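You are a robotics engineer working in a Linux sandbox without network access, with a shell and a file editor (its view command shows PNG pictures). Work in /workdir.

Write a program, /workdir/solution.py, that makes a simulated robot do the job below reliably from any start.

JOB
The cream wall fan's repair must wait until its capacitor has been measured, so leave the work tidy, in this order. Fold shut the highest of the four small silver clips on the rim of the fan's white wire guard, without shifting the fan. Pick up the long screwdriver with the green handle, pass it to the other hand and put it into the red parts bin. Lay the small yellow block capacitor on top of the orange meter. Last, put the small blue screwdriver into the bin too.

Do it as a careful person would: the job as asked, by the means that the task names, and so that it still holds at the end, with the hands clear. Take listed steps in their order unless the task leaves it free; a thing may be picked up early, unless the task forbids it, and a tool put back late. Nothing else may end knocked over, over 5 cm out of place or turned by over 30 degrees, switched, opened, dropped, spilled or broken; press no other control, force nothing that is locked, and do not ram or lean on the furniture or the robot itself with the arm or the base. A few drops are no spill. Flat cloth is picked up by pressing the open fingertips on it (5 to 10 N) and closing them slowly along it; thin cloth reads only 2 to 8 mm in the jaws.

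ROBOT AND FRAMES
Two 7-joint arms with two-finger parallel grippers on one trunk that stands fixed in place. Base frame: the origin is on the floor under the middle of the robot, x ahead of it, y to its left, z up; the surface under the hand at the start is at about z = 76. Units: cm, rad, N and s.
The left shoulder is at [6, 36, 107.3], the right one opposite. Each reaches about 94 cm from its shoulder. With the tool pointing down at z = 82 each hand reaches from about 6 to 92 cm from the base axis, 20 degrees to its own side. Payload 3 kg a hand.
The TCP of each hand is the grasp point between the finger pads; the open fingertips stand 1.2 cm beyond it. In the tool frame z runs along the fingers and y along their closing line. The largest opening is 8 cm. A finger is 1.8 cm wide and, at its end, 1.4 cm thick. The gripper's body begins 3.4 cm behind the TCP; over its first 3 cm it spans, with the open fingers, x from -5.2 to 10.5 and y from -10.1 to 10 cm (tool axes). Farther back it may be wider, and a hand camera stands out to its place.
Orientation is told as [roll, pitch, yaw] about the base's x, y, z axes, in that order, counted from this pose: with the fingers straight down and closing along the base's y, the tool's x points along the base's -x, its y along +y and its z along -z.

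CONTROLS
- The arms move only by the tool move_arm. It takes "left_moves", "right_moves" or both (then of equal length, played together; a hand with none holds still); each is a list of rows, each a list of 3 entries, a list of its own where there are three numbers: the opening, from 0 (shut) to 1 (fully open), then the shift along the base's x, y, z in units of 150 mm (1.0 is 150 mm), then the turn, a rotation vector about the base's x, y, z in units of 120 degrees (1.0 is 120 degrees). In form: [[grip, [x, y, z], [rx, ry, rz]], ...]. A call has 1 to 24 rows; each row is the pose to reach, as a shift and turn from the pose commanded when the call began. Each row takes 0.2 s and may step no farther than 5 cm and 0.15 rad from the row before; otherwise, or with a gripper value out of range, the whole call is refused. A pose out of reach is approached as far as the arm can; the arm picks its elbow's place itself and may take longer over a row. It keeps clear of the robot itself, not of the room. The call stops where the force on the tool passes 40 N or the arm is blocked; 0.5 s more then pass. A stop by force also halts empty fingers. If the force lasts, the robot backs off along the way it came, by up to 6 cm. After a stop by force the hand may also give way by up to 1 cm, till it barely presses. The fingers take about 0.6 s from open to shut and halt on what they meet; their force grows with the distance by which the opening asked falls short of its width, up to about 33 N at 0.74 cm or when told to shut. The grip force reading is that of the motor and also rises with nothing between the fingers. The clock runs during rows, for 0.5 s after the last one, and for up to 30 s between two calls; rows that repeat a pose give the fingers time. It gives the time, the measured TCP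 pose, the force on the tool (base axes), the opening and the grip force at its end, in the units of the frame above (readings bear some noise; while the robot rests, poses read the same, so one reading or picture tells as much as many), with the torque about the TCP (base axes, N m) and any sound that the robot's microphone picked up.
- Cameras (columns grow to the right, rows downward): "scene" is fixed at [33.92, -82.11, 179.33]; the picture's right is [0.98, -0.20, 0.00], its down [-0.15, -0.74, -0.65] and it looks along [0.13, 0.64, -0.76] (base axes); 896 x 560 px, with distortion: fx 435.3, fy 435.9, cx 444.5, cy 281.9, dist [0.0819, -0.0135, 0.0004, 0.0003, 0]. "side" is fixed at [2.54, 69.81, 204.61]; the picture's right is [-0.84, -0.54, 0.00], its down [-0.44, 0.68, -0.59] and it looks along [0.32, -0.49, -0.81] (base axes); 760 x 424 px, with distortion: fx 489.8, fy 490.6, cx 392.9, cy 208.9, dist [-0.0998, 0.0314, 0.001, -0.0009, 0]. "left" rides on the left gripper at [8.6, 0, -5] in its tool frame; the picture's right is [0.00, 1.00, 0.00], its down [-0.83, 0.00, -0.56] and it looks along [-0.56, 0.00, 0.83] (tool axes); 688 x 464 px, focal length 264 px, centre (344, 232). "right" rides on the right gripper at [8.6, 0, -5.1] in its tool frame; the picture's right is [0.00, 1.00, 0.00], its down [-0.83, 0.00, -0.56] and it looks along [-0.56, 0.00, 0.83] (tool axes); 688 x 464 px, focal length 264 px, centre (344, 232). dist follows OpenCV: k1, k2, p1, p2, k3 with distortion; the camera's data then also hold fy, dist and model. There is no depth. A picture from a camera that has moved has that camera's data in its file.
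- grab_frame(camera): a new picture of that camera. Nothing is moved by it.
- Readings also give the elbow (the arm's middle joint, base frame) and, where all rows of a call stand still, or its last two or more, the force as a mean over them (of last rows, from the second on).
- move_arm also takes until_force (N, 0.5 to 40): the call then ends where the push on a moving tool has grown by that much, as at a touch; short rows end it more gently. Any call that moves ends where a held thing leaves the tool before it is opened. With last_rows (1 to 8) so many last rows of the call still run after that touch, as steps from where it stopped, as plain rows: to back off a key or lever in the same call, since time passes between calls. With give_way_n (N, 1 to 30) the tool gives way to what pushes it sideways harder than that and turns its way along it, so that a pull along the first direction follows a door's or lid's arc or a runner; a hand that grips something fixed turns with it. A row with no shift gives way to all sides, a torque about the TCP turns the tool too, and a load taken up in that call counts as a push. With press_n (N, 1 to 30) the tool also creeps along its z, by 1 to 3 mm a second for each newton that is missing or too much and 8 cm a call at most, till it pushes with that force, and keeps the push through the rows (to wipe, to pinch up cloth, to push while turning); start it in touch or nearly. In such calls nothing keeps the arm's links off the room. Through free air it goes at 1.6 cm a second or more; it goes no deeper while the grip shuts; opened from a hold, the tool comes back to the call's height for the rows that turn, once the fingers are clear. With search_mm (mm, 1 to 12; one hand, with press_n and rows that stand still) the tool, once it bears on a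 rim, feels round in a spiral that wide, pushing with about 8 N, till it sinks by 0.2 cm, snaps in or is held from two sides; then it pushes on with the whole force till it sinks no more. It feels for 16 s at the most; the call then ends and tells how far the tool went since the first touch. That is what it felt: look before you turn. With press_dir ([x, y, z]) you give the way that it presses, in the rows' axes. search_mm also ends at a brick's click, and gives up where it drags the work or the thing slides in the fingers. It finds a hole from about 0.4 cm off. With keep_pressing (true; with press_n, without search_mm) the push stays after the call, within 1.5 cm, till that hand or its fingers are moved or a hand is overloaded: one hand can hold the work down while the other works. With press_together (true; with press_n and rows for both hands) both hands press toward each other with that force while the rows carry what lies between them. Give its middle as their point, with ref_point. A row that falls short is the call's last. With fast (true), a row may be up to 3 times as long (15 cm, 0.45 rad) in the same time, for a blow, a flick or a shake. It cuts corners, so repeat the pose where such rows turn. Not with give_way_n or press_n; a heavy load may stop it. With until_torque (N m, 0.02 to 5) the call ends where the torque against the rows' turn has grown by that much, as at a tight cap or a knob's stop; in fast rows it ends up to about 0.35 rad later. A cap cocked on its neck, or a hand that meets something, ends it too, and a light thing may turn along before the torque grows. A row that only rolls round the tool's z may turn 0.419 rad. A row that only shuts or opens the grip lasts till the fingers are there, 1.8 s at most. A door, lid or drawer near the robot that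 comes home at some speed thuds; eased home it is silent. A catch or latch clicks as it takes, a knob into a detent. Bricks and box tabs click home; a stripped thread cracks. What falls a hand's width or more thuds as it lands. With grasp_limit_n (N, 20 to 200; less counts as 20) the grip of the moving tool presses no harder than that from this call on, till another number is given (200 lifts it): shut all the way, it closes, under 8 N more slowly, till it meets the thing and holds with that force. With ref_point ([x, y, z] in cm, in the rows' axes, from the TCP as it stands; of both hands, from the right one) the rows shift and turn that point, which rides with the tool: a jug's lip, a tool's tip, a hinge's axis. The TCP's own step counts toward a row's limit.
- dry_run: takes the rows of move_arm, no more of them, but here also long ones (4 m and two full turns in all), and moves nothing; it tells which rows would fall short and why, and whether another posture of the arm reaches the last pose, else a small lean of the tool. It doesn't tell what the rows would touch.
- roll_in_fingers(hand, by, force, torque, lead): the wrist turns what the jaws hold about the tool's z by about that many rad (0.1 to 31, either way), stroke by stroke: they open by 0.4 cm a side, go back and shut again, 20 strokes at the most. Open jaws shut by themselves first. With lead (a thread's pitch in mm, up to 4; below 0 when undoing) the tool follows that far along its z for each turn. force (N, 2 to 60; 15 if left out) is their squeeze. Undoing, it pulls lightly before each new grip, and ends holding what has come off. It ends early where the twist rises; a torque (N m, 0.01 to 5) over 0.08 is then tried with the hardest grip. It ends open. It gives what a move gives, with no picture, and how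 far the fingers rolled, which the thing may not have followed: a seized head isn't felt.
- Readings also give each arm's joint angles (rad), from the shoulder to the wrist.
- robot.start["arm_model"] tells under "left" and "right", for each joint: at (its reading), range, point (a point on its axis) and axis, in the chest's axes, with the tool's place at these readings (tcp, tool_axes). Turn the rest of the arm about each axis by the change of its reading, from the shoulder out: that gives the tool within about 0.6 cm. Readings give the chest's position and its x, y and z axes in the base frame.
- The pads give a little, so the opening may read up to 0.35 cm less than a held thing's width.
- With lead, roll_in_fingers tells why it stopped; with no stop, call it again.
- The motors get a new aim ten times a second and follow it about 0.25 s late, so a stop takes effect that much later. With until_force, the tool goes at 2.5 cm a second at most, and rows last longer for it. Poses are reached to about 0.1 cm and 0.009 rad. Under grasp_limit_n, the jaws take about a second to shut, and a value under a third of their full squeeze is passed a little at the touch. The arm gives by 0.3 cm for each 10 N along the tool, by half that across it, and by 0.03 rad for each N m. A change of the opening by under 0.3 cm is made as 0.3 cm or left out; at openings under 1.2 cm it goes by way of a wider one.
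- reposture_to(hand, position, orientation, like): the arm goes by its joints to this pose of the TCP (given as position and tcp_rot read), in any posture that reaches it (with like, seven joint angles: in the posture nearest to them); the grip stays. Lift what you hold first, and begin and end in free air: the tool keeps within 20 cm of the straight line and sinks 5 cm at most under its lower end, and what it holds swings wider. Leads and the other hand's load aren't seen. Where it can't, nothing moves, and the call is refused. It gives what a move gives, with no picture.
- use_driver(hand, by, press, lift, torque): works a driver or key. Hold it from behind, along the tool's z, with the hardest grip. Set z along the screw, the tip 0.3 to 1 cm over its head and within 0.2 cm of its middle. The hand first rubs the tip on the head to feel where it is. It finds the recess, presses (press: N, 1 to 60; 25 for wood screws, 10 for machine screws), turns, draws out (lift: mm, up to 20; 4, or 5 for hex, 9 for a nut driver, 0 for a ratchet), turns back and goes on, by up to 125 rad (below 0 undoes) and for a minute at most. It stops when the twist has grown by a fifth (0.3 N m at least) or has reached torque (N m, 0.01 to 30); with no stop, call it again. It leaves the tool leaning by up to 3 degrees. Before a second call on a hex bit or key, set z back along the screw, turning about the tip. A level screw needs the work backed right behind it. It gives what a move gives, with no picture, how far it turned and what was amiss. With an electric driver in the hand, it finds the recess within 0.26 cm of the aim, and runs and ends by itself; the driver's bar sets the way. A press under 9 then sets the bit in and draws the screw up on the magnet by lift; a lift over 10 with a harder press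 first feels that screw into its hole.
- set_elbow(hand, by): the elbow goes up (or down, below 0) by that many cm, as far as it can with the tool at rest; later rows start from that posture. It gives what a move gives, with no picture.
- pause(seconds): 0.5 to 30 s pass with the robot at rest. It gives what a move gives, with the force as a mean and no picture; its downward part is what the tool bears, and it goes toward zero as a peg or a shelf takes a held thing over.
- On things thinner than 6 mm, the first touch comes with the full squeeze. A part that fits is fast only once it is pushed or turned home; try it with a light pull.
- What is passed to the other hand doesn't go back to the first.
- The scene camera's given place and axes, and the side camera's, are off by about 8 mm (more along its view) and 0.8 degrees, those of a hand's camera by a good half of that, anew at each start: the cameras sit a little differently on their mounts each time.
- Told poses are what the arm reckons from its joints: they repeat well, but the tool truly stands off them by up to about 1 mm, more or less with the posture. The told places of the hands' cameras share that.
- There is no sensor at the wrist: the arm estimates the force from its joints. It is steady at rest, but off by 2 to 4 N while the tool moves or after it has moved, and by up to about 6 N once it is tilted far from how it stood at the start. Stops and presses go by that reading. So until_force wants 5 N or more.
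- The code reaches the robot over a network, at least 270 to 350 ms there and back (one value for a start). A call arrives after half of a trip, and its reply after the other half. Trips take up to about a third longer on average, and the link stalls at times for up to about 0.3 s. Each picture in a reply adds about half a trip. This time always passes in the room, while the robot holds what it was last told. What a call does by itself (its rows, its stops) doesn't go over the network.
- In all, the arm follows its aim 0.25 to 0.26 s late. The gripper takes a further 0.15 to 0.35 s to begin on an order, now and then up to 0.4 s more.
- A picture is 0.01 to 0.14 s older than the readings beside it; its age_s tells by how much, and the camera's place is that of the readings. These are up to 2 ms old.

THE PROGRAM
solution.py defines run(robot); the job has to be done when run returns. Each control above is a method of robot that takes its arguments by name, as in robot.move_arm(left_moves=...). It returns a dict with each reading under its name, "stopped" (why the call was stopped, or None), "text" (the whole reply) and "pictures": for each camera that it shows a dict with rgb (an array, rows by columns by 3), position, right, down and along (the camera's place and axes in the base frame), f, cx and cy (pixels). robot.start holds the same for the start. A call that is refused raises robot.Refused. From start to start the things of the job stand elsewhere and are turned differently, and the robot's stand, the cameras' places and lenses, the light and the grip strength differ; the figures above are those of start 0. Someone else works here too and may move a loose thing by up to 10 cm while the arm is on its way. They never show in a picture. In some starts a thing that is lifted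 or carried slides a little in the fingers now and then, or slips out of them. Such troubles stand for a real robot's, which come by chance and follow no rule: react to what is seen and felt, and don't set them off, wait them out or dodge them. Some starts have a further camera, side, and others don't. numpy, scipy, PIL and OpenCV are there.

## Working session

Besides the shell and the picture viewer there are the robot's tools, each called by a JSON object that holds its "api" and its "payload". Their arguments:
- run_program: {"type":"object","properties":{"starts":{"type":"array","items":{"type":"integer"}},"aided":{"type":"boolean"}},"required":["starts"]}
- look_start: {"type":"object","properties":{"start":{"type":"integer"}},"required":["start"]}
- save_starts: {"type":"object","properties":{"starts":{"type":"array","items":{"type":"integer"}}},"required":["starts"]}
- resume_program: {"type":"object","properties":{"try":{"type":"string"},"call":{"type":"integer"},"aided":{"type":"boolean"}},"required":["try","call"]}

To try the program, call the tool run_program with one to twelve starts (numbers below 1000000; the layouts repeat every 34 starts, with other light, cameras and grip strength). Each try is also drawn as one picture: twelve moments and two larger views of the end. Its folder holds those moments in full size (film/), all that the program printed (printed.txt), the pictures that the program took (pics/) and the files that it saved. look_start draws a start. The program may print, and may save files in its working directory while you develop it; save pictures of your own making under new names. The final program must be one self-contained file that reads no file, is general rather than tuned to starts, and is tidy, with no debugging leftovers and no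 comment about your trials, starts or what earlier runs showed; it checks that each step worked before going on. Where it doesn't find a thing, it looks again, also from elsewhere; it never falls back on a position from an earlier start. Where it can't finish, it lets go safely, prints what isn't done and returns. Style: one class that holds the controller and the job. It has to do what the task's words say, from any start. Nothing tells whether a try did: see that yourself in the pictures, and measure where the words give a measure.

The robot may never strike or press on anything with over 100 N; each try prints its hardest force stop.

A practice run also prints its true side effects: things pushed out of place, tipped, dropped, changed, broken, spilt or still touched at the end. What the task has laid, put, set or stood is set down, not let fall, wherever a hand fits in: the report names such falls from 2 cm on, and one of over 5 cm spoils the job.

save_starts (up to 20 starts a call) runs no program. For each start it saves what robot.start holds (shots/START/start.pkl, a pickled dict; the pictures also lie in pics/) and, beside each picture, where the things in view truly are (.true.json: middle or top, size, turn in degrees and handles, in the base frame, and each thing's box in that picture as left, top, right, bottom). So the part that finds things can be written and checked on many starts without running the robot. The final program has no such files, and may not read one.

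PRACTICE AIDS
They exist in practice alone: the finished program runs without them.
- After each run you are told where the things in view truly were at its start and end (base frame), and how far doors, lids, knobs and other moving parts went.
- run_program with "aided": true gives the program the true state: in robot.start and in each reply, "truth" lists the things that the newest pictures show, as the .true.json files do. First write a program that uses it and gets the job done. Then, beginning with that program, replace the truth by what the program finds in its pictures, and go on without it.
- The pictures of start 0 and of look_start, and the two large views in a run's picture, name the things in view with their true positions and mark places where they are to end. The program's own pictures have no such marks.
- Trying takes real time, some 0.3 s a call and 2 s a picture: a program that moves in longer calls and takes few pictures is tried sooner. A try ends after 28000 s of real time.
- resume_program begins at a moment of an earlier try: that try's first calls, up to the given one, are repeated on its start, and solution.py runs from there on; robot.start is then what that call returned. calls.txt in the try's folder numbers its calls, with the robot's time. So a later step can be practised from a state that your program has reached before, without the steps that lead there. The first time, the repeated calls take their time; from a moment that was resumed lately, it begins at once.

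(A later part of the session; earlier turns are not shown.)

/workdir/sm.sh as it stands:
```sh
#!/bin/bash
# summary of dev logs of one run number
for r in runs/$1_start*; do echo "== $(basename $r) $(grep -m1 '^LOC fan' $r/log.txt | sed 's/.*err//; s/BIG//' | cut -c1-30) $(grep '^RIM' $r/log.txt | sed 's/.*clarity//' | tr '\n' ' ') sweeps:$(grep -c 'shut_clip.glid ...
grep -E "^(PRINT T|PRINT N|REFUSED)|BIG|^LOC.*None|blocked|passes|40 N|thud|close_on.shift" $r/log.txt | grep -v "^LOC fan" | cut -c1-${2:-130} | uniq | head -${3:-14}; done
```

{"api": "run_program", "payload": {"starts": [138,140,145,146,151,156,160,161,164,165,167,168]}}

```text
start 138: the program ran to its end; ended at 405 s after 149 calls; force stops 0; side effects: none; picture: runs/037_start138/film.png
truly, at the start (base frame, cm): upper loop-side guard clip middle [83.3, 37.6, 106.0], turned to 80.0 degrees (shut 0.0, open 80.0); green screwdriver middle [88.2, -15.3, 77.4], turned 11.0 degrees; odds bin middle [38.6, -18.1, 82.2], turned -74.0 degrees; old capacitor middle [47.5, -2.6, 76.9], turned -177.0 degrees; capacitor meter middle [33.2, 33.6, 78.3], turned 14.0 degrees; small blue screwdriver middle [46.8, -38.2, 76.8], turned 105.0 degrees; meter test key middle [34.9, 26.6, 79.8], slid to -0.0 (shut 0.0, open 0.2)
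truly, at the end (base frame, cm): upper loop-side guard clip middle [84.2, 37.9, 106.3], turned to 0.1 degrees (shut 0.0, open 80.0); green screwdriver middle [38.8, -18.0, 77.6], turned 15.0 degrees; odds bin middle [38.6, -18.1, 82.2], turned -74.0 degrees; old capacitor middle [32.7, 33.9, 80.5], turned -167.0 degrees; capacitor meter middle [33.2, 33.6, 78.3], turned 14.0 degrees; small blue screwdriver middle [37.0, -21.1, 78.2], turned 95.0 degrees
truly, parts that move: upper loop-side guard clip turns from 0 (shut) to 80 (open) degrees: 80 at the start, 0.1 to 80 on the way, 0.1 at the end; meter test key slides from 0 (shut) to 2 (open) mm: -0 at the start, -0 to -0 on the way, -0 at the end; pliers handle turns from 0 (shut) to 32 (open) degrees: 0.2 at the start, 0.2 to 0.2 on the way, 0.2 at the end; meter needle turns from 0 (shut) to 90 (open) degrees: 0 at the start, 0 to 0 on the way, 0 at the end; fan head turns from 0 (shut) to 35 (open) degrees: 0.1 at the start, 0.1 to 0.1 on the way, 0.1 at the end; fan rotor turns from 0 (shut) to 360 (open) degrees: -0 at the start, -0 to -0 on the way, -0 at the end; fan tilt joint turns from 0 (shut) to 25 (open) degrees: -0 at the start, -0 to -0 on the way, -0 at the end; upper neck-side guard clip turns from 0 (shut) to 80 (open) degrees: 80 at the start, 80 to 80 on the way, 80 at the end
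All done.

start 140: the program ran to its end; ended at 424 s after 167 calls; force stops 0; side effects: none; picture: runs/037_start140/film.png
truly, at the start (base frame, cm): upper loop-side guard clip middle [78.3, 32.7, 106.0], turned to 80.0 degrees (shut 0.0, open 80.0); green screwdriver middle [83.2, -20.2, 77.4], turned 11.0 degrees; odds bin middle [29.6, -20.5, 82.2], turned -5.0 degrees; old capacitor middle [42.5, 0.8, 76.9], turned -170.0 degrees; capacitor meter middle [28.6, 10.2, 78.3], turned -8.0 degrees; small blue screwdriver middle [46.6, -20.4, 76.8], turned 15.0 degrees
truly, at the end (base frame, cm): upper loop-side guard clip middle [79.2, 32.9, 106.3], turned to 0.1 degrees (shut 0.0, open 80.0); green screwdriver middle [30.1, -20.2, 77.6], turned 100.0 degrees; odds bin middle [29.6, -20.5, 82.2], turned -5.0 degrees; old capacitor middle [29.1, 10.4, 80.5], turned -9.0 degrees; capacitor meter middle [28.6, 10.2, 78.3], turned -9.0 degrees; small blue screwdriver middle [26.6, -23.2, 78.1], turned -180.0 degrees
truly, parts that move: upper loop-side guard clip turns from 0 (shut) to 80 (open) degrees: 80 at the start, 0.1 to 80 on the way, 0.1 at the end; fan head turns from 0 (shut) to 35 (open) degrees: 0.1 at the start, 0.1 to 0.1 on the way, 0.1 at the end; meter test key slides from 0 (shut) to 2 (open) mm: -0 at the start, -0 to -0 on the way, -0 at the end; pliers handle turns from 0 (shut) to 32 (open) degrees: 0.2 at the start, 0.2 to 0.2 on the way, 0.2 at the end; meter needle turns from 0 (shut) to 90 (open) degrees: 0 at the start, 0 to 0 on the way, 0 at the end; fan rotor turns from 0 (shut) to 360 (open) degrees: -0 at the start, -0.1 to -0 on the way, -0.1 at the end; fan tilt joint turns from 0 (shut) to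 25 (open) degrees: -0 at the start, -0 to -0 on the way, -0 at the end; upper neck-side guard clip turns from 0 (shut) to 80 (open) degrees: 80 at the start, 80 to 80 on the way, 80 at the end
Trying to pass the green screwdriver over and put it in the bin: the green left the right hand.
All done.

start 145: the program ran to its end; ended at 398 s after 149 calls; force stops 0; side effects: none; picture: runs/037_start145/film.png
truly, at the start (base frame, cm): upper loop-side guard clip middle [83.3, 27.7, 106.0], turned to 80.0 degrees (shut 0.0, open 80.0); green screwdriver middle [88.2, -25.2, 77.4], turned 11.0 degrees; odds bin middle [37.0, -32.2, 82.2], turned 14.0 degrees; old capacitor middle [38.5, -11.8, 76.9], turned -51.0 degrees; capacitor meter middle [49.2, 20.2, 78.3], turned -17.0 degrees; small blue screwdriver middle [53.8, -21.6, 76.8], turned 59.0 degrees
truly, at the end (base frame, cm): upper loop-side guard clip middle [84.2, 27.9, 106.3], turned to 0.1 degrees (shut 0.0, open 80.0); green screwdriver middle [36.9, -32.4, 77.6], turned 105.0 degrees; odds bin middle [37.0, -32.2, 82.2], turned 14.0 degrees; old capacitor middle [49.6, 20.4, 80.5], turned -21.0 degrees; capacitor meter middle [49.2, 20.2, 78.3], turned -17.0 degrees; small blue screwdriver middle [35.5, -34.9, 78.3], turned 20.0 degrees
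truly, parts that move: upper loop-side guard clip turns from 0 (shut) to 80 (open) degrees: 80 at the start, 0.1 to 80 on the way, 0.1 at the end; meter test key slides from 0 (shut) to 2 (open) mm: -0 at the start, -0 to -0 on the way, -0 at the end; fan head turns from 0 (shut) to 35 (open) degrees: 0.1 at the start, 0.1 to 0.1 on the way, 0.1 at the end; fan rotor turns from 0 (shut) to 360 (open) degrees: -0 at the start, -0 to -0 on the way, -0 at the end; meter needle turns from 0 (shut) to 90 (open) degrees: 0 at the start, 0 to 0 on the way, 0 at the end; fan tilt joint turns from 0 (shut) to 25 (open) degrees: -0 at the start, -0 to -0 on the way, -0 at the end; upper neck-side guard clip turns from 0 (shut) to 80 (open) degrees: 80 at the start, 80 to 80 on the way, 80 at the end; lower neck-side guard clip turns from 0 (shut) to 80 (open) degrees: 80 at the start, 80 to 80 on the way, 80 at the end
All done.

start 146: the program ran to its end; ended at 382 s after 149 calls; force stops 0; side effects: none; picture: runs/037_start146/film.png
truly, at the start (base frame, cm): upper loop-side guard clip middle [78.3, 27.6, 106.0], turned to 80.0 degrees (shut 0.0, open 80.0); green screwdriver middle [83.2, -25.3, 77.4], turned 11.0 degrees; odds bin middle [31.5, -22.0, 82.2], turned -10.0 degrees; old capacitor middle [25.1, -3.9, 76.9], turned -117.0 degrees; capacitor meter middle [37.0, 16.8, 78.3], turned 14.0 degrees; small blue screwdriver middle [48.8, -33.9, 76.8], turned 87.0 degrees; fan rotor middle [90.8, 20.5, 92.5], turned to -0.0 degrees (shut 0.0, open 360.0)
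truly, at the end (base frame, cm): upper loop-side guard clip middle [79.2, 27.9, 106.3], turned to 0.1 degrees (shut 0.0, open 80.0); green screwdriver middle [29.4, -22.5, 77.6], turned 82.0 degrees; odds bin middle [31.5, -22.0, 82.2], turned -10.0 degrees; old capacitor middle [36.4, 16.8, 80.5], turned -167.0 degrees; capacitor meter middle [37.0, 16.8, 78.3], turned 14.0 degrees; small blue screwdriver middle [28.4, -25.5, 79.3], turned -39.0 degrees
truly, parts that move: upper loop-side guard clip turns from 0 (shut) to 80 (open) degrees: 80 at the start, 0.1 to 80 on the way, 0.1 at the end; fan rotor turns from 0 (shut) to 360 (open) degrees: -0 at the start, -0.1 to -0 on the way, -0.1 at the end; fan head turns from 0 (shut) to 35 (open) degrees: 0.1 at the start, 0.1 to 0.1 on the way, 0.1 at the end; pliers handle turns from 0 (shut) to 32 (open) degrees: 0.2 at the start, 0.2 to 0.2 on the way, 0.2 at the end; meter test key slides from 0 (shut) to 2 (open) mm: -0 at the start, -0 to -0 on the way, -0 at the end; fan tilt joint turns from 0 (shut) to 25 (open) degrees: -0 at the start, -0 to -0 on the way, -0 at the end; meter needle turns from 0 (shut) to 90 (open) degrees: 0 at the start, 0 to 0 on the way, 0 at the end; upper neck-side guard clip turns from 0 (shut) to 80 (open) degrees: 80 at the start, 80 to 80 on the way, 80 at the end
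All done.

start 151: the program ran to its end; ended at 450 s after 170 calls; force stops 0; side effects: none; picture: runs/037_start151/film.png
truly, at the start (base frame, cm): upper loop-side guard clip middle [78.3, 32.6, 106.0], turned to 80.0 degrees (shut 0.0, open 80.0); green screwdriver middle [83.2, -20.3, 77.4], turned 11.0 degrees; odds bin middle [43.0, -21.0, 82.2], turned -5.0 degrees; old capacitor middle [25.7, 6.2, 76.9], turned -146.0 degrees; capacitor meter middle [30.6, 29.0, 78.3], turned 38.0 degrees; small blue screwdriver middle [29.8, -25.0, 76.8], turned -62.0 degrees
truly, at the end (base frame, cm): upper loop-side guard clip middle [79.3, 32.9, 106.3], turned to 0.1 degrees (shut 0.0, open 80.0); green screwdriver middle [43.1, -20.5, 77.6], turned -96.0 degrees; odds bin middle [43.0, -21.0, 82.2], turned -5.0 degrees; old capacitor middle [29.9, 29.1, 80.5], turned -142.0 degrees; capacitor meter middle [30.6, 29.0, 78.3], turned 38.0 degrees; small blue screwdriver middle [41.2, -22.9, 77.8], turned 5.0 degrees
truly, parts that move: upper loop-side guard clip turns from 0 (shut) to 80 (open) degrees: 80 at the start, 0.1 to 80 on the way, 0.1 at the end; fan head turns from 0 (shut) to 35 (open) degrees: 0.1 at the start, 0.1 to 0.1 on the way, 0.1 at the end; pliers handle turns from 0 (shut) to 32 (open) degrees: 0.2 at the start, 0.2 to 0.2 on the way, 0.2 at the end; meter test key slides from 0 (shut) to 2 (open) mm: -0 at the start, -0 to -0 on the way, -0 at the end; meter needle turns from 0 (shut) to 90 (open) degrees: 0 at the start, 0 to 0 on the way, 0 at the end; fan rotor turns from 0 (shut) to 360 (open) degrees: -0 at the start, -0.1 to -0 on the way, -0.1 at the end; fan tilt joint turns from 0 (shut) to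 25 (open) degrees: -0 at the start, -0 to -0 on the way, -0 at the end; upper neck-side guard clip turns from 0 (shut) to 80 (open) degrees: 80 at the start, 80 to 80 on the way, 80 at the end
Trying to put the blue screwdriver in the bin: the blue left the left hand.
All done.

start 156: the program ran to its end; ended at 384 s after 153 calls; force stops 0; side effects: none; picture: runs/037_start156/film.png
truly, at the start (base frame, cm): upper loop-side guard clip middle [78.3, 32.7, 106.0], turned to 80.0 degrees (shut 0.0, open 80.0); green screwdriver middle [83.2, -20.2, 77.4], turned 11.0 degrees; odds bin middle [38.8, -3.5, 82.2], turned 177.0 degrees; old capacitor middle [29.2, 25.8, 76.9], turned -89.0 degrees; capacitor meter middle [37.6, 40.9, 78.3], turned 158.0 degrees; small blue screwdriver middle [39.5, -40.5, 76.8], turned -96.0 degrees
truly, at the end (base frame, cm): upper loop-side guard clip middle [79.3, 32.9, 106.3], turned to 0.1 degrees (shut 0.0, open 80.0); green screwdriver middle [38.8, -2.9, 77.6], turned -93.0 degrees; odds bin middle [38.8, -3.5, 82.2], turned 177.0 degrees; old capacitor middle [38.0, 40.4, 80.5], turned -22.0 degrees; capacitor meter middle [37.6, 40.9, 78.3], turned 158.0 degrees; small blue screwdriver middle [36.8, -0.6, 78.3], turned -7.0 degrees
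truly, parts that move: upper loop-side guard clip turns from 0 (shut) to 80 (open) degrees: 80 at the start, 0.1 to 80 on the way, 0.1 at the end; fan head turns from 0 (shut) to 35 (open) degrees: 0.1 at the start, 0.1 to 0.1 on the way, 0.1 at the end; pliers handle turns from 0 (shut) to 32 (open) degrees: 0.2 at the start, 0.2 to 0.2 on the way, 0.2 at the end; meter test key slides from 0 (shut) to 2 (open) mm: -0 at the start, -0 to -0 on the way, -0 at the end; fan rotor turns from 0 (shut) to 360 (open) degrees: -0 at the start, -0.1 to -0 on the way, -0.1 at the end; fan tilt joint turns from 0 (shut) to 25 (open) degrees: -0 at the start, -0 to -0 on the way, -0 at the end; meter needle turns from 0 (shut) to 90 (open) degrees: 0 at the start, 0 to 0 on the way, 0 at the end; upper neck-side guard clip turns from 0 (shut) to 80 (open) degrees: 80 at the start, 80 to 80 on the way, 80 at the end
All done.

start 160: the program ran to its end; ended at 421 s after 163 calls; force stops 0; side effects: none; picture: runs/037_start160/film.png
truly, at the start (base frame, cm): upper loop-side guard clip middle [78.3, 37.6, 106.0], turned to 80.0 degrees (shut 0.0, open 80.0); green screwdriver middle [83.2, -15.3, 77.4], turned 11.0 degrees; odds bin middle [36.5, -14.4, 82.2], turned -24.0 degrees; old capacitor middle [26.4, 20.6, 76.9], turned 130.0 degrees; capacitor meter middle [42.7, 31.3, 78.3], turned 49.0 degrees; small blue screwdriver middle [29.7, -40.0, 76.8], turned 171.0 degrees
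truly, at the end (base frame, cm): upper loop-side guard clip middle [79.2, 37.9, 106.3], turned to 0.1 degrees (shut 0.0, open 80.0); green screwdriver middle [36.6, -14.3, 77.6], turned -115.0 degrees; odds bin middle [36.5, -14.4, 82.2], turned -24.0 degrees; old capacitor middle [42.3, 31.2, 80.5], turned -132.0 degrees; capacitor meter middle [42.7, 31.3, 78.3], turned 49.0 degrees; small blue screwdriver middle [33.8, -15.9, 77.8], turned -16.0 degrees
truly, parts that move: upper loop-side guard clip turns from 0 (shut) to 80 (open) degrees: 80 at the start, 0.1 to 80 on the way, 0.1 at the end; pliers handle turns from 0 (shut) to 32 (open) degrees: 0.2 at the start, 0.2 to 0.2 on the way, 0.2 at the end; meter test key slides from 0 (shut) to 2 (open) mm: -0 at the start, -0 to -0 on the way, -0 at the end; fan head turns from 0 (shut) to 35 (open) degrees: 0.1 at the start, 0.1 to 0.1 on the way, 0.1 at the end; fan rotor turns from 0 (shut) to 360 (open) degrees: -0 at the start, -0.1 to -0 on the way, -0.1 at the end; fan tilt joint turns from 0 (shut) to 25 (open) degrees: -0 at the start, -0 to -0 on the way, -0 at the end; meter needle turns from 0 (shut) to 90 (open) degrees: 0 at the start, 0 to 0 on the way, 0 at the end; upper neck-side guard clip turns from 0 (shut) to 80 (open) degrees: 80 at the start, 80 to 80 on the way, 80 at the end
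Trying to lay the capacitor on the meter: the capacitor is not between the fingers.
All done.

start 161: the program ran to its end; ended at 381 s after 147 calls; force stops 0; side effects: none; picture: runs/037_start161/film.png
truly, at the start (base frame, cm): upper loop-side guard clip middle [83.3, 32.7, 106.0], turned to 80.0 degrees (shut 0.0, open 80.0); green screwdriver middle [88.2, -20.2, 77.4], turned 11.0 degrees; odds bin middle [40.4, -17.8, 82.2], turned -23.0 degrees; old capacitor middle [50.3, 4.7, 76.9], turned -69.0 degrees; capacitor meter middle [52.8, 41.5, 78.3], turned -84.0 degrees; small blue screwdriver middle [37.7, -42.3, 76.8], turned -160.0 degrees
truly, at the end (base frame, cm): green screwdriver middle [40.7, -17.1, 77.6], turned -114.0 degrees; odds bin middle [40.4, -17.8, 82.2], turned -23.0 degrees; old capacitor middle [53.3, 41.4, 80.5], turned 96.0 degrees; capacitor meter middle [52.8, 41.5, 78.3], turned -84.0 degrees; small blue screwdriver middle [37.7, -19.1, 77.8], turned -17.0 degrees
truly, parts that move: upper loop-side guard clip turns from 0 (shut) to 80 (open) degrees: 80 at the start, 0.1 to 80 on the way, 0.1 at the end; pliers handle turns from 0 (shut) to 32 (open) degrees: 0.2 at the start, 0.2 to 0.2 on the way, 0.2 at the end; meter test key slides from 0 (shut) to 2 (open) mm: -0 at the start, -0 to -0 on the way, -0 at the end; fan head turns from 0 (shut) to 35 (open) degrees: 0.1 at the start, 0.1 to 0.1 on the way, 0.1 at the end; fan rotor turns from 0 (shut) to 360 (open) degrees: -0 at the start, -0 to -0 on the way, -0 at the end; fan tilt joint turns from 0 (shut) to 25 (open) degrees: -0 at the start, -0 to -0 on the way, -0 at the end; meter needle turns from 0 (shut) to 90 (open)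 degrees: 0 at the start, 0 to 0 on the way, 0 at the end; upper neck-side guard clip turns from 0 (shut) to 80 (open) degrees: 80 at the start, 80 to 80 on the way, 80 at the end
All done.

start 164: the program ran to its end; ended at 368 s after 145 calls; force stops 0; side effects: none; picture: runs/037_start164/film.png
truly, at the start (base frame, cm): upper loop-side guard clip middle [88.3, 42.6, 106.0], turned to 80.0 degrees (shut 0.0, open 80.0); green screwdriver middle [93.2, -10.3, 77.4], turned 11.0 degrees; odds bin middle [50.2, -8.5, 82.2], turned 166.0 degrees; old capacitor middle [53.1, 11.6, 76.9], turned -70.0 degrees; capacitor meter middle [51.0, 43.5, 78.3], turned -120.0 degrees; small blue screwdriver middle [39.7, -33.7, 76.8], turned 70.0 degrees; meter test key middle [44.8, 47.1, 79.8], slid to -0.0 (shut 0.0, open 0.2)
truly, at the end (base frame, cm): upper loop-side guard clip middle [89.2, 42.9, 106.3], turned to 0.1 degrees (shut 0.0, open 80.0); green screwdriver middle [50.2, -8.0, 77.6], turned -105.0 degrees; odds bin middle [50.2, -8.5, 82.2], turned 166.0 degrees; old capacitor middle [51.2, 43.1, 80.5], turned -120.0 degrees; capacitor meter middle [51.0, 43.5, 78.3], turned -120.0 degrees; small blue screwdriver middle [48.8, -5.4, 78.3], turned -17.0 degrees
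truly, parts that move: upper loop-side guard clip turns from 0 (shut) to 80 (open) degrees: 80 at the start, 0.1 to 80 on the way, 0.1 at the end; meter test key slides from 0 (shut) to 2 (open) mm: -0 at the start, -0 to -0 on the way, -0 at the end; fan head turns from 0 (shut) to 35 (open) degrees: 0.1 at the start, 0.1 to 0.1 on the way, 0.1 at the end; fan rotor turns from 0 (shut) to 360 (open) degrees: -0 at the start, -0 to -0 on the way, -0 at the end; fan tilt joint turns from 0 (shut) to 25 (open) degrees: -0 at the start, -0 to -0 on the way, -0 at the end; upper neck-side guard clip turns from 0 (shut) to 80 (open) degrees: 80 at the start, 80 to 80 on the way, 80 at the end; fan speed knob turns from 0 (shut) to 135 (open) degrees: 0 at the start, 0 to 0 on the way, 0 at the end; lower loop-side guard clip turns from 0 (shut) to 80 (open) degrees: 80 at the start, 80 to 80 on the way, 80 at the end
All done.

start 165: the program ran to its end; ended at 1131 s after 325 calls; force stops 0; side effects: blue screwdriver on the floor; picture: runs/037_start165/film.png
truly, at the start (base frame, cm): upper loop-side guard clip middle [93.3, 37.7, 106.0], turned to 80.0 degrees (shut 0.0, open 80.0); green screwdriver middle [98.2, -15.2, 77.4], turned 11.0 degrees; odds bin middle [54.1, -17.5, 82.2], turned -91.0 degrees; old capacitor middle [48.1, 9.6, 76.9], turned 81.0 degrees; capacitor meter middle [47.6, 27.5, 78.3], turned -16.0 degrees; small blue screwdriver middle [46.6, -37.8, 76.8], turned 98.0 degrees
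truly, at the end (base frame, cm): upper loop-side guard clip middle [94.2, 37.9, 106.3], turned to 0.1 degrees (shut 0.0, open 80.0); green screwdriver middle [54.3, -17.4, 77.6], turned 179.0 degrees; odds bin middle [54.1, -17.5, 82.2], turned -91.0 degrees; old capacitor middle [47.4, 27.9, 80.5], turned 164.0 degrees; capacitor meter middle [47.6, 27.5, 78.3], turned -16.0 degrees; small blue screwdriver middle [65.3, -122.9, 0.8], turned 172.0 degrees
truly, parts that move: upper loop-side guard clip turns from 0 (shut) to 80 (open) degrees: 80 at the start, 0.1 to 80 on the way, 0.1 at the end; meter test key slides from 0 (shut) to 2 (open) mm: -0 at the start, -0 to -0 on the way, -0 at the end; fan head turns from 0 (shut) to 35 (open) degrees: 0.1 at the start, 0.1 to 0.1 on the way, 0.1 at the end; meter needle turns from 0 (shut) to 90 (open) degrees: 0 at the start, 0 to 0 on the way, 0 at the end; fan rotor turns from 0 (shut) to 360 (open) degrees: -0 at the start, -0.1 to -0 on the way, -0 at the end; fan tilt joint turns from 0 (shut) to 25 (open) degrees: -0 at the start, -0 to -0 on the way, -0 at the end; upper neck-side guard clip turns from 0 (shut) to 80 (open) degrees: 80 at the start, 80 to 80 on the way, 80 at the end; lower neck-side guard clip turns from 0 (shut) to 80 (open) degrees: 80 at the start, 80 to 80 on the way, 80 at the end
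Trying to put the blue screwdriver in the bin: the blue left the right hand.
Trying to put the blue screwdriver in the bin: the blue was not found.
Trying to put the blue screwdriver in the bin: the blue was not found.
Trying to put the blue screwdriver in the bin: the blue was not found.
Trying to put the blue screwdriver in the bin: the blue was not found.
Trying to put the blue screwdriver in the bin: the blue was not found.
Not done: put the blue screwdriver in the bin.

start 167: the program ran to its end; ended at 367 s after 145 calls; force stops 0; side effects: none; picture: runs/037_start167/film.png
truly, at the start (base frame, cm): upper loop-side guard clip middle [73.3, 37.6, 106.0], turned to 80.0 degrees (shut 0.0, open 80.0); green screwdriver middle [78.2, -15.3, 77.4], turned 11.0 degrees; odds bin middle [32.4, -13.5, 82.2], turned 3.0 degrees; old capacitor middle [42.0, 19.6, 76.9], turned -125.0 degrees; capacitor meter middle [27.8, 42.9, 78.3], turned 177.0 degrees; small blue screwdriver middle [43.4, -37.9, 76.8], turned 56.0 degrees
truly, at the end (base frame, cm): upper loop-side guard clip middle [74.2, 37.9, 106.3], turned to 0.1 degrees (shut 0.0, open 80.0); green screwdriver middle [34.0, -17.0, 77.6], turned -56.0 degrees; odds bin middle [32.6, -14.0, 82.2], turned 2.0 degrees; old capacitor middle [27.5, 42.5, 80.5], turned 177.0 degrees; capacitor meter middle [27.8, 42.9, 78.3], turned 177.0 degrees; small blue screwdriver middle [30.6, -16.7, 78.2], turned 1.0 degrees
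truly, parts that move: upper loop-side guard clip turns from 0 (shut) to 80 (open) degrees: 80 at the start, 0.1 to 80 on the way, 0.1 at the end; fan head turns from 0 (shut) to 35 (open) degrees: 0.1 at the start, 0.1 to 0.1 on the way, 0.1 at the end; pliers handle turns from 0 (shut) to 32 (open) degrees: 0.2 at the start, 0.2 to 0.2 on the way, 0.2 at the end; meter needle turns from 0 (shut) to 90 (open) degrees: 0 at the start, 0 to 0 on the way, 0 at the end; fan rotor turns from 0 (shut) to 360 (open) degrees: -0 at the start, -0.1 to -0 on the way, -0.1 at the end; fan tilt joint turns from 0 (shut) to 25 (open) degrees: -0 at the start, -0 to -0 on the way, -0 at the end; meter test key slides from 0 (shut) to 2 (open) mm: -0 at the start, -0 to -0 on the way, -0 at the end; upper neck-side guard clip turns from 0 (shut) to 80 (open) degrees: 80 at the start, 80 to 80 on the way, 80 at the end
Trying to pass the green screwdriver over and put it in the bin: the green left the left hand.
All done.

start 168: the program ran to its end; ended at 450 s after 171 calls; force stops 0; side effects: none; picture: runs/037_start168/film.png
truly, at the start (base frame, cm): upper loop-side guard clip middle [73.3, 27.7, 106.0], turned to 80.0 degrees (shut 0.0, open 80.0); green screwdriver middle [78.2, -25.2, 77.4], turned 11.0 degrees; odds bin middle [30.0, -17.8, 82.2], turned 73.0 degrees; old capacitor middle [35.0, -0.6, 76.9], turned 89.0 degrees; capacitor meter middle [39.9, 39.3, 78.3], turned 102.0 degrees; small blue screwdriver middle [31.6, -39.1, 76.8], turned 134.0 degrees; brown switch wire middle [87.0, -10.6, 91.4]; black wire loop middle [88.4, -14.4, 90.3]; black motor wire middle [84.4, -4.5, 86.7]; fan speed knob middle [89.8, -6.3, 89.2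], turned to 0.0 degrees (shut 0.0, open 135.0); upper neck-side guard clip middle [94.7, 3.2, 95.6], turned to 80.0 degrees (shut 0.0, open 80.0); wall fan middle [89.7, -3.0, 87.8], turned -59.0 degrees; fan tilt joint middle [86.2, 10.4, 89.1], turned to -0.0 degrees (shut 0.0, open 25.0); feed wires in the base middle [89.6, -12.6, 86.3]; twisted wires in the base middle [84.1, -4.5, 82.7]; fan head middle [77.0, 14.6, 86.1], turned to 0.1 degrees (shut 0.0, open 35.0)
truly, at the end (base frame, cm): upper loop-side guard clip middle [74.2, 27.9, 106.3], turned to 0.1 degrees (shut 0.0, open 80.0); green screwdriver middle [29.9, -17.8, 77.6], turned 162.0 degrees; odds bin middle [30.0, -17.8, 82.2], turned 73.0 degrees; old capacitor middle [39.7, 38.7, 80.5], turned -78.0 degrees; capacitor meter middle [39.9, 39.3, 78.3], turned 102.0 degrees; small blue screwdriver middle [32.0, -20.2, 78.4], turned 90.0 degrees
truly, parts that move: upper loop-side guard clip turns from 0 (shut) to 80 (open) degrees: 80 at the start, 0.1 to 80 on the way, 0.1 at the end; fan speed knob turns from 0 (shut) to 135 (open) degrees: 0 at the start, 0 to 0 on the way, 0 at the end; upper neck-side guard clip turns from 0 (shut) to 80 (open) degrees: 80 at the start, 80 to 80 on the way, 80 at the end; fan tilt joint turns from 0 (shut) to 25 (open) degrees: -0 at the start, -0 to -0 on the way, -0 at the end; fan head turns from 0 (shut) to 35 (open) degrees: 0.1 at the start, 0.1 to 0.1 on the way, 0.1 at the end; meter test key slides from 0 (shut) to 2 (open) mm: -0 at the start, -0 to -0 on the way, -0 at the end; fan rotor turns from 0 (shut) to 360 (open) degrees: -0 at the start, -0.1 to -0 on the way, -0.1 at the end; pliers handle turns from 0 (shut) to 32 (open) degrees: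 0.2 at the start, 0.2 to 0.2 on the way, 0.2 at the end
Trying to lay the capacitor on the meter: the capacitor left the left hand.
All done.
```

```bash
cd /workdir && grep -n "STEP put the blue" -A42 runs/037_start165/log.txt | cut -c1-175; ./sm.sh 037 | head -60
```

```text
151:STEP put the blue screwdriver in the bin
152-  306 find.look_at.park.travel.swing l [30.0, 78.0, 124.0] F[0, -1, -2] w7.94 q[-1.1, -0.2, 0.0, 1.9, 0.0, 1.5, -1.1] 
153-  311 find.look_at.travel.swing r [63.2, -17.5, 114.3] F[0, 2, 0] w3.95 q[0.2, 0.4, 0.0, 1.3, 0.1, 1.8, 0.3] 
154-  314 find.look_at.grip r [63.2, -17.5, 114.3] F[0, 2, 0] w7.95 q[0.2, 0.4, 0.0, 1.3, 0.1, 1.8, 0.3] 
155-  [pic 36 right find.look_at]
156-LOC bin [54.1, -17.4, 76.0, 269.4]  [(0.9, 54, -17, 269), (0.86, 56, -17, 449), (0.86, 56, -17, 449)]
157-  318 find.look_at.travel.swing r [53.3, -39.6, 104.4] F[-2, 3, 0] w7.95 q[0.0, 0.0, -0.1, 2.1, -0.0, 1.4, -0.1] 
158-  [pic 37 right find.look_at]
159-LOC blue [46.6, -37.9, 76.0, 458.6]  [(0.91, 47, -38, 459), (0.77, 47, -42, 640)]
160-  322 pick.take.travel.swing r [47.0, -40.8, 91.6] F[-1, 3, 2] w7.95 q[-0.1, -0.1, -0.0, 2.7, -0.5, 0.6, -1.4] 
161-  [pic 38 right pick.take]
162-LOC blue [46.5, -37.8, 76.0, 458.2]  [(0.91, 47, -38, 458), (0.77, 47, -42, 638)]
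163-  325 pick.take.grip r [47.0, -40.8, 91.6] F[-2, 3, 3] w4.55 q[-0.1, -0.1, -0.0, 2.7, -0.5, 0.6, -1.4] 
164-  330 pick.take.glide r [46.9, -40.8, 81.6] F[-2, 2, 1] w4.55 q[-0.1, 0.2, -0.1, 2.6, -0.8, 0.3, -1.1] 
165-  332 pick.take.glide r [46.9, -40.8, 77.6] F[-1, 1, 2] w4.55 q[-0.0, 0.3, -0.1, 2.6, -1.0, 0.2, -0.9] 
166-  [pic 39 right pick.take.still_there]
167-STILL blue score 0.72 apart 0.19 
168-  335 pick.take.close_on.grip r [47.0, -40.8, 77.6] F[-1, 2, 1] w1.54 q[-0.0, 0.3, -0.1, 2.6, -1.0, 0.3, -0.9] 
169-  337 pick.take.shift.glide r [46.9, -40.8, 83.6] F[-1, 0, -1] w1.54 q[-0.1, 0.1, -0.0, 2.7, -0.7, 0.4, -1.2] 
170-  339 put.travel.shift.glide r [46.9, -40.8, 96.0] F[-3, 4, 1] w1.54 q[-0.1, -0.2, -0.0, 2.7, -0.4, 0.7, -1.5] 
171-  341 put.travel.carry r [49.1, -32.4, 96.0] F[-1, 3, 1] w0.0 q[0.0, -0.1, 0.2, 2.5, -0.4, 1.0, -1.2] stopped in row 5 (right hand): the held thing left the tool; the comm
172-PRINT Trying to put the blue screwdriver in the bin: the blue left the right hand.
173-  344 find.look_at.travel.swing r [53.7, -11.9, 114.3] F[1, 3, 0] w0.0 q[0.5, -0.1, 0.1, 2.0, -0.4, 1.3, -1.4]  heard: thud, thud, thud, thud
174-  345 find.look_at.grip r [53.7, -11.9, 114.4] F[-1, 3, 1] w8.0 q[0.5, -0.1, 0.1, 2.0, -0.4, 1.3, -1.4] 
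175-  [pic 40 right find.look_at]
176-LOC bin [54.1, -17.4, 76.0, 269.4]  [(0.91, 54, -17, 269), (0.87, 56, -17, 449), (0.87, 56, -17, 449)]
177-  349 find.look_at.travel.swing r [52.0, -25.9, 104.3] F[-3, 4, -1] w8.0 q[0.3, -0.0, -0.0, 2.2, -0.2, 1.3, -0.6] 
178-  [pic 41 right find.look_at]
179-LOC blue None  [(0.1, 73, -62, 19), (0.07, 74, -62, 374), (0.07, 74, -62, 374)]
180-  357 find.look_at.travel.swing r [43.2, -12.5, 104.3] F[-2, 2, 0] w8.0 q[0.5, -0.1, 0.1, 2.2, -0.1, 1.3, -0.4] 
181-  [pic 42 right find.look_at]
182-LOC blue None  [(-0.06, 20, 43, 164), (-0.08, 38, 22, 211)]
183-  365 find.look_at.travel.swing r [62.0, -11.7, 104.2] F[-1, 0, 1] w8.0 q[0.5, 0.3, 0.0, 1.7, -0.3, 1.3, -1.0] 
184-  [pic 43 right find.look_at]
185-LOC blue None  [(-0.08, 86, 41, -1153), (-0.08, 67, 43, -489)]
186-  373 find.look_at.travel.swing r [46.3, -45.1, 104.3] F[-1, 1, -2] w8.0 q[-0.2, -0.2, -0.0, 2.3, -0.1, 1.4, -0.2] 
187-  [pic 44 right find.look_at]
188-LOC blue None  [(0.02, 56, -74, 401), (0.01, 59, -86, 392), (-0.01, 53, -76, 214)]
189-  380 find.look_at.travel.swing r [65.2, -39.4, 104.3] F[-1, 2, -1] w8.0 q[0.0, 0.3, 0.0, 1.8, -0.3, 1.3, -0.9] 
190-  [pic 45 right find.look_at]
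191-LOC blue None  [(0.38, 74, -22, 315), (0.1, 76, -16, 297), (0.07, 82, -73, 373)]
192-  388 find.look_at.travel.swing r [78.5, -14.8, 104.3] F[-2, 1, 0] w8.0 q[0.3, 0.6, 0.0, 1.4, -0.3, 1.0, -2.1] 
193-  [pic 46 right find.look_at]
== 037_start138 LOC fan [97.4, 31.0, 76.0, 28.  1.23   sweeps:4
== 037_start140 LOC fan [91.8, 25.6, 76.0, 29.  1.16   sweeps:4
PRINT Trying to pass the green screwdriver over and put it in the bin: the green left the right hand.
== 037_start145 LOC fan [97.0, 20.6, 76.0, 29.  1.12   sweeps:4
== 037_start146 LOC fan [91.9, 20.2, 76.0, 28.  1.34   sweeps:4
== 037_start151 LOC fan [91.7, 25.8, 76.0, 29.  1.19   sweeps:4
  366 pick.set_aside.travel.carry l [52.0, 15.4, 92.9] F[0, -2, 0] w0.0 q[0.6, 0.2, -0.3, 2.1, 0.4, 1.1, 0.4] stopped in row 23 (l
PRINT Trying to put the blue screwdriver in the bin: the blue left the left hand.
== 037_start156 LOC fan [92.6, 25.7, 76.0, 28.  1.14   sweeps:7
== 037_start160 LOC fan [91.9, 30.6, 76.0, 28.  1.19   sweeps:4
PRINT Trying to lay the capacitor on the meter: the capacitor is not between the fingers.
REFUSED reposture_to right it found no way there; nothing moved [55.729430613998645, -11.834331855556016, 118.47898297038748]
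== 037_start161 LOC fan [97.2, 25.4, 76.0, 28.  1.38   sweeps:4
== 037_start164 LOC fan [102.0, 35.7, 76.0, 28  1.24   sweeps:4
== 037_start165 LOC fan [106.7, 30.9, 76.0, 30  1.28   sweeps:7
  341 put.travel.carry r [49.1, -32.4, 96.0] F[-1, 3, 1] w0.0 q[0.0, -0.1, 0.2, 2.5, -0.4, 1.0, -1.2] stopped in row 5 (right hand
PRINT Trying to put the blue screwdriver in the bin: the blue left the right hand.
  344 find.look_at.travel.swing r [53.7, -11.9, 114.3] F[1, 3, 0] w0.0 q[0.5, -0.1, 0.1, 2.0, -0.4, 1.3, -1.4]  heard: thud, thud,
LOC blue None  [(0.1, 73, -62, 19), (0.07, 74, -62, 374), (0.07, 74, -62, 374)]
LOC blue None  [(-0.06, 20, 43, 164), (-0.08, 38, 22, 211)]
LOC blue None  [(-0.08, 86, 41, -1153), (-0.08, 67, 43, -489)]
LOC blue None  [(0.02, 56, -74, 401), (0.01, 59, -86, 392), (-0.01, 53, -76, 214)]
LOC blue None  [(0.38, 74, -22, 315), (0.1, 76, -16, 297), (0.07, 82, -73, 373)]
LOC blue None  [(0.21, 80, -55, 210), (0.14, 84, -53, 392), (0.14, 80, -55, 212)]
LOC blue None  [(-0.06, 49, -33, 273), (-0.08, 49, -30, 93)]
LOC blue None  [(0.61, 65, -43, 175), (0.61, 65, -43, 535), (0.61, 65, -43, 176)]
LOC blue None  [(0.19, 89, -29, -27), (-0.07, 76, -83, 366), (-0.07, 76, -83, 367)]
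LOC blue None  [(0.1, 81, -50, 532), (0.08, 85, -50, -9), (0.07, 85, -51, 364)]
LOC blue None  [(-0.08, 70, -42, 380), (-0.08, 67, -44, 560)]
== 037_start167 LOC fan [87.0, 30.3, 76.0, 28.  1.15   sweeps:4
LOC meter None  [(0.29, 57, -3, 345), (0.28, 56, 3, 550), (0.22, 53, -20, 188)]
REFUSED reposture_to right it found no way there; nothing moved [30.000000000000014, -78.00000000000001, 123.99999999999994]
  221 put.travel.carry l [40.2, -18.0, 105.0] F[0, -1, -1] w0.0 q[0.9, 0.2, 0.0, 1.9, 0.3, 0.9, -0.3] stopped in row 24 (left hand
PRINT Trying to pass the green screwdriver over and put it in the bin: the green left the left hand.
== 037_start168 LOC fan [86.8, 20.8, 76.0, 29.  1.27   sweeps:4
  315 put.travel.carry l [37.9, 23.8, 87.0] F[1, -1, 0] w0.0 q[0.5, -0.1, -0.2, 2.8, 0.1, 0.6, -0.0] stopped in row 22 (left hand)
PRINT Trying to lay the capacitor on the meter: the capacitor left the left hand.
```

View /workdir/runs/037_start165/film.png

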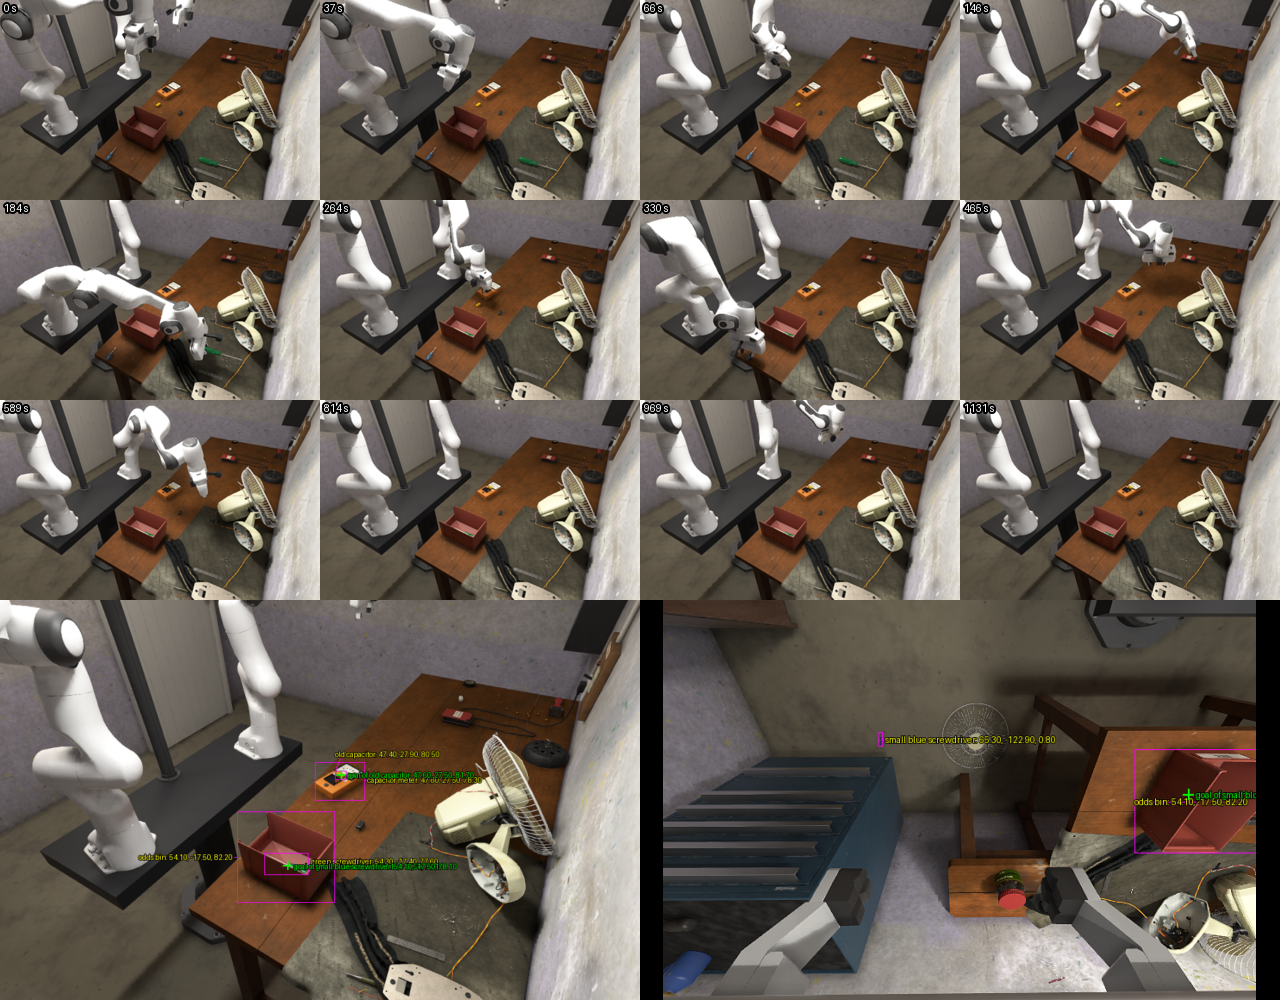

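```bash
cd /workdir && cat > t43.py <<'EOF'
import glob,re,numpy as np
for f in sorted(glob.glob('runs/0*_start*/log.txt')):
    L=open(f).read().split('\n'); fan=None; binp=None
    for i,l in enumerate(L):
        m=re.match(r'RIM \[ *([\d.]+) +([\d.-]+)',l)
        if m: fan=np.array([float(m[1]),float(m[2])])
        m=re.match(r'LOC fan (\[.*?\])',l)
        if m and fan is None: fan=np.array(eval(m[1])[:2])
        m=re.match(r'PRINT Trying.*: the (\w+) left the (\w+) hand',l)
        if m:
            name=m[1]; k=i-1
            while not re.match(r'\s+\d+ ',L[k]): k-=1
            mm=re.match(r'\s+(\d+) (\S+) ([lr]) (\[.*?\])',L[k]); p=np.array(eval(mm[4]))
            inj=any('inject' in x for x in L[max(0,i-9):i])
            q=None
            for x in L[i:]:
                m2=re.match(r'LOC %s (\[.*?\])'%name,x)
                if m2: q=np.array(eval(m2[1])); break
            if fan is None: continue
            print(f[5:-8],'INJ' if inj else 'nat',name,mm[2][-28:],'h %.0f'%(p[2]-76),'front %.0f right %.0f'%(p[0]-fan[0]+71.5,p[1]-fan[1]+76),'->', 'lost' if q is None else '%.0f z%.1f'%(np.linalg.norm(q[:2]-p[:2]),q[2]))
EOF
python3 t43.py | sort -k3,3 -k2,2
```

```text
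026_start24 INJ blue t.put.travel.carry.drop.grip h 21 front 27 right 11 -> 5 z76.0
026_start25 INJ blue t.put.travel.carry.drop.grip h 20 front 14 right 16 -> 3 z76.0
026_start26 INJ blue t.put.travel.carry.drop.grip h 20 front 16 right 23 -> 5 z76.0
026_start27 INJ blue t.put.travel.carry.drop.grip h 20 front 19 right 20 -> 7 z76.0
027_start0 INJ blue t.put.travel.carry.drop.grip h 20 front 24 right 7 -> 3 z76.0
027_start27 INJ blue t.put.travel.carry.drop.grip h 20 front 24 right 9 -> 2 z76.0
027_start31 INJ blue t.put.travel.carry.drop.grip h 20 front 25 right 8 -> lost
027_start32 INJ blue t.put.travel.carry.drop.grip h 23 front 18 right 21 -> 7 z76.0
028_start28 INJ blue t.put.travel.carry.drop.grip h 20 front 12 right 15 -> 3 z76.0
028_start31 INJ blue t.put.travel.carry.drop.grip h 20 front 22 right 12 -> 10 z76.0
033_start4 nat blue put.travel.shift.glide h 17 front 29 right 31 -> 5 z76.0
035_start102 nat blue put.travel.carry h 20 front 15 right 28 -> 15 z76.0
037_start151 nat blue pick.set_aside.travel.carry h 17 front 32 right 65 -> 7 z76.0
037_start165 nat blue put.travel.carry h 20 front 14 right 13 -> 23 z76.0
027_start0 INJ capacitor t.put.travel.carry.drop.grip h 11 front 23 right 66 -> 0 z76.0
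027_start27 INJ capacitor t.put.travel.carry.drop.grip h 11 front 16 right 54 -> 2 z76.0
027_start31 INJ capacitor t.put.travel.carry.drop.grip h 11 front 22 right 73 -> 1 z76.0
027_start32 INJ capacitor t.put.travel.carry.drop.grip h 14 front 18 right 63 -> 0 z76.0
028_start28 INJ capacitor t.put.travel.carry.drop.grip h 11 front 23 right 53 -> 3 z76.0
028_start31 INJ capacitor t.put.travel.carry.drop.grip h 11 front 19 right 78 -> 1 z76.0
023_start33 nat capacitor put.travel.carry h 11 front 20 right 64 -> 1 z76.0
025_start9 nat capacitor put.travel.carry h 11 front 19 right 61 -> 4 z76.0
033_start4 nat capacitor put.travel.shift.glide h 8 front 23 right 51 -> 0 z76.0
037_start168 nat capacitor put.travel.carry h 11 front 23 right 79 -> 3 z76.0
026_start24 INJ green t.put.travel.carry.drop.grip h 29 front 18 right 33 -> 13 z76.0
026_start25 INJ green t.put.travel.carry.drop.grip h 32 front 32 right 33 -> 15 z76.7
026_start26 INJ green t.put.travel.carry.drop.grip h 32 front 26 right 37 -> 10 z76.7
026_start27 INJ green t.put.travel.carry.drop.grip h 21 front 37 right 35 -> 5 z76.0
026_start28 INJ green t.put.travel.carry.drop.grip h 32 front 37 right 32 -> 12 z76.0
027_start0 INJ green _over.travel.carry.drop.grip h 14 front 49 right 32 -> 8 z76.0
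027_start0 INJ green t.put.travel.carry.drop.grip h 29 front 30 right 64 -> 8 z76.0
027_start27 INJ green _over.travel.carry.drop.grip h 14 front 48 right 25 -> 6 z76.0
027_start27 INJ green t.put.travel.carry.drop.grip h 20 front 41 right 36 -> 7 z76.0
027_start28 INJ green _over.travel.carry.drop.grip h 17 front 48 right 24 -> 5 z76.0
027_start28 INJ green t.put.travel.carry.drop.grip h 29 front 40 right 62 -> 2 z76.0
027_start31 INJ green _over.travel.carry.drop.grip h 14 front 54 right 24 -> 8 z76.0
027_start31 INJ green t.put.travel.carry.drop.grip h 29 front 40 right 34 -> 6 z76.0
027_start32 INJ green _over.travel.carry.drop.grip h 14 front 53 right 29 -> 11 z76.0
027_start32 INJ green t.put.travel.carry.drop.grip h 29 front 28 right 61 -> 12 z76.0
028_start28 INJ green _over.travel.carry.drop.grip h 17 front 48 right 25 -> 5 z76.0
028_start28 INJ green t.put.travel.carry.drop.grip h 29 front 32 right 55 -> 4 z76.0
028_start31 INJ green _over.travel.carry.drop.grip h 14 front 54 right 24 -> 5 z76.0
028_start31 INJ green t.put.travel.carry.drop.grip h 29 front 29 right 28 -> 13 z76.7
028_start32 INJ green _over.travel.carry.drop.grip h 14 front 53 right 29 -> 8 z76.0
028_start32 INJ green t.put.travel.carry.drop.grip h 32 front 32 right 40 -> 7 z76.0
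029_start15 INJ green _over.travel.carry.drop.grip h 14 front 47 right 25 -> 7 z76.0
029_start15 INJ green t.put.travel.carry.drop.grip h 30 front 41 right 28 -> 25 z76.0
029_start32 INJ green _over.travel.carry.drop.grip h 14 front 53 right 29 -> 9 z76.0
029_start32 INJ green t.put.travel.carry.drop.grip h 32 front 32 right 40 -> 7 z76.0
036_start1 INJ green put.travel.carry.grip h 32 front 36 right 37 -> 16 z76.0
036_start11 INJ green put.travel.carry.grip h 31 front 20 right 36 -> 14 z76.7
036_start13 INJ green put.travel.carry.grip h 25 front 21 right 44 -> 20 z76.0
036_start13 INJ green put.travel.carry.grip h 31 front 8 right 57 -> 20 z76.7
036_start17 INJ green put.travel.carry.grip h 26 front 13 right 44 -> 4 z76.7
036_start23 INJ green put.travel.carry.grip h 29 front 20 right 47 -> 25 z76.0
036_start23 INJ green put.travel.carry.grip h 29 front 22 right 52 -> 20 z76.0
036_start23 INJ green put.travel.carry.grip h 29 front 34 right 37 -> 8 z76.0
036_start26 INJ green put.travel.carry.grip h 32 front 23 right 37 -> 7 z76.7
036_start5 INJ green put.travel.carry.grip h 26 front 14 right 37 -> 13 z76.0
036_start5 INJ green put.travel.carry.grip h 29 front 12 right 41 -> 18 z76.0
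036_start5 INJ green put.travel.carry.grip h 32 front 14 right 37 -> 27 z76.0
011_start2 nat green put.glide h 16 front 9 right 26 -> 4 z76.7
012_start2 nat green hand_over.travel.carry h 17 front 35 right 42 -> 18 z76.0
013_start16 nat green put.travel.carry h 32 front 24 right 39 -> 15 z76.7
025_start9 nat green put.travel.glide h 27 front 11 right 29 -> 7 z76.7
032_start10 nat green pick.take.shift.glide h 7 front 58 right 25 -> 5 z76.0
032_start10 nat green pick.take.shift.glide h 8 front 58 right 29 -> 7 z76.0
032_start10 nat green put.travel.carry h 30 front 26 right 32 -> 7 z76.0
035_start107 nat green put.travel.carry h 32 front 10 right 37 -> 3 z76.7
036_start2 nat green hand_over.travel.glide h 14 front 11 right 56 -> lost
036_start23 nat green hand_over.travel.shift.glide h 14 front 57 right 29 -> 6 z76.0
036_start23 nat green put.travel.carry h 29 front 40 right 89 -> 7 z76.0
037_start140 nat green pick.take.shift.glide h 6 front 58 right 29 -> 6 z76.0
037_start167 nat green put.travel.carry h 29 front 25 right 27 -> 6 z76.7
```

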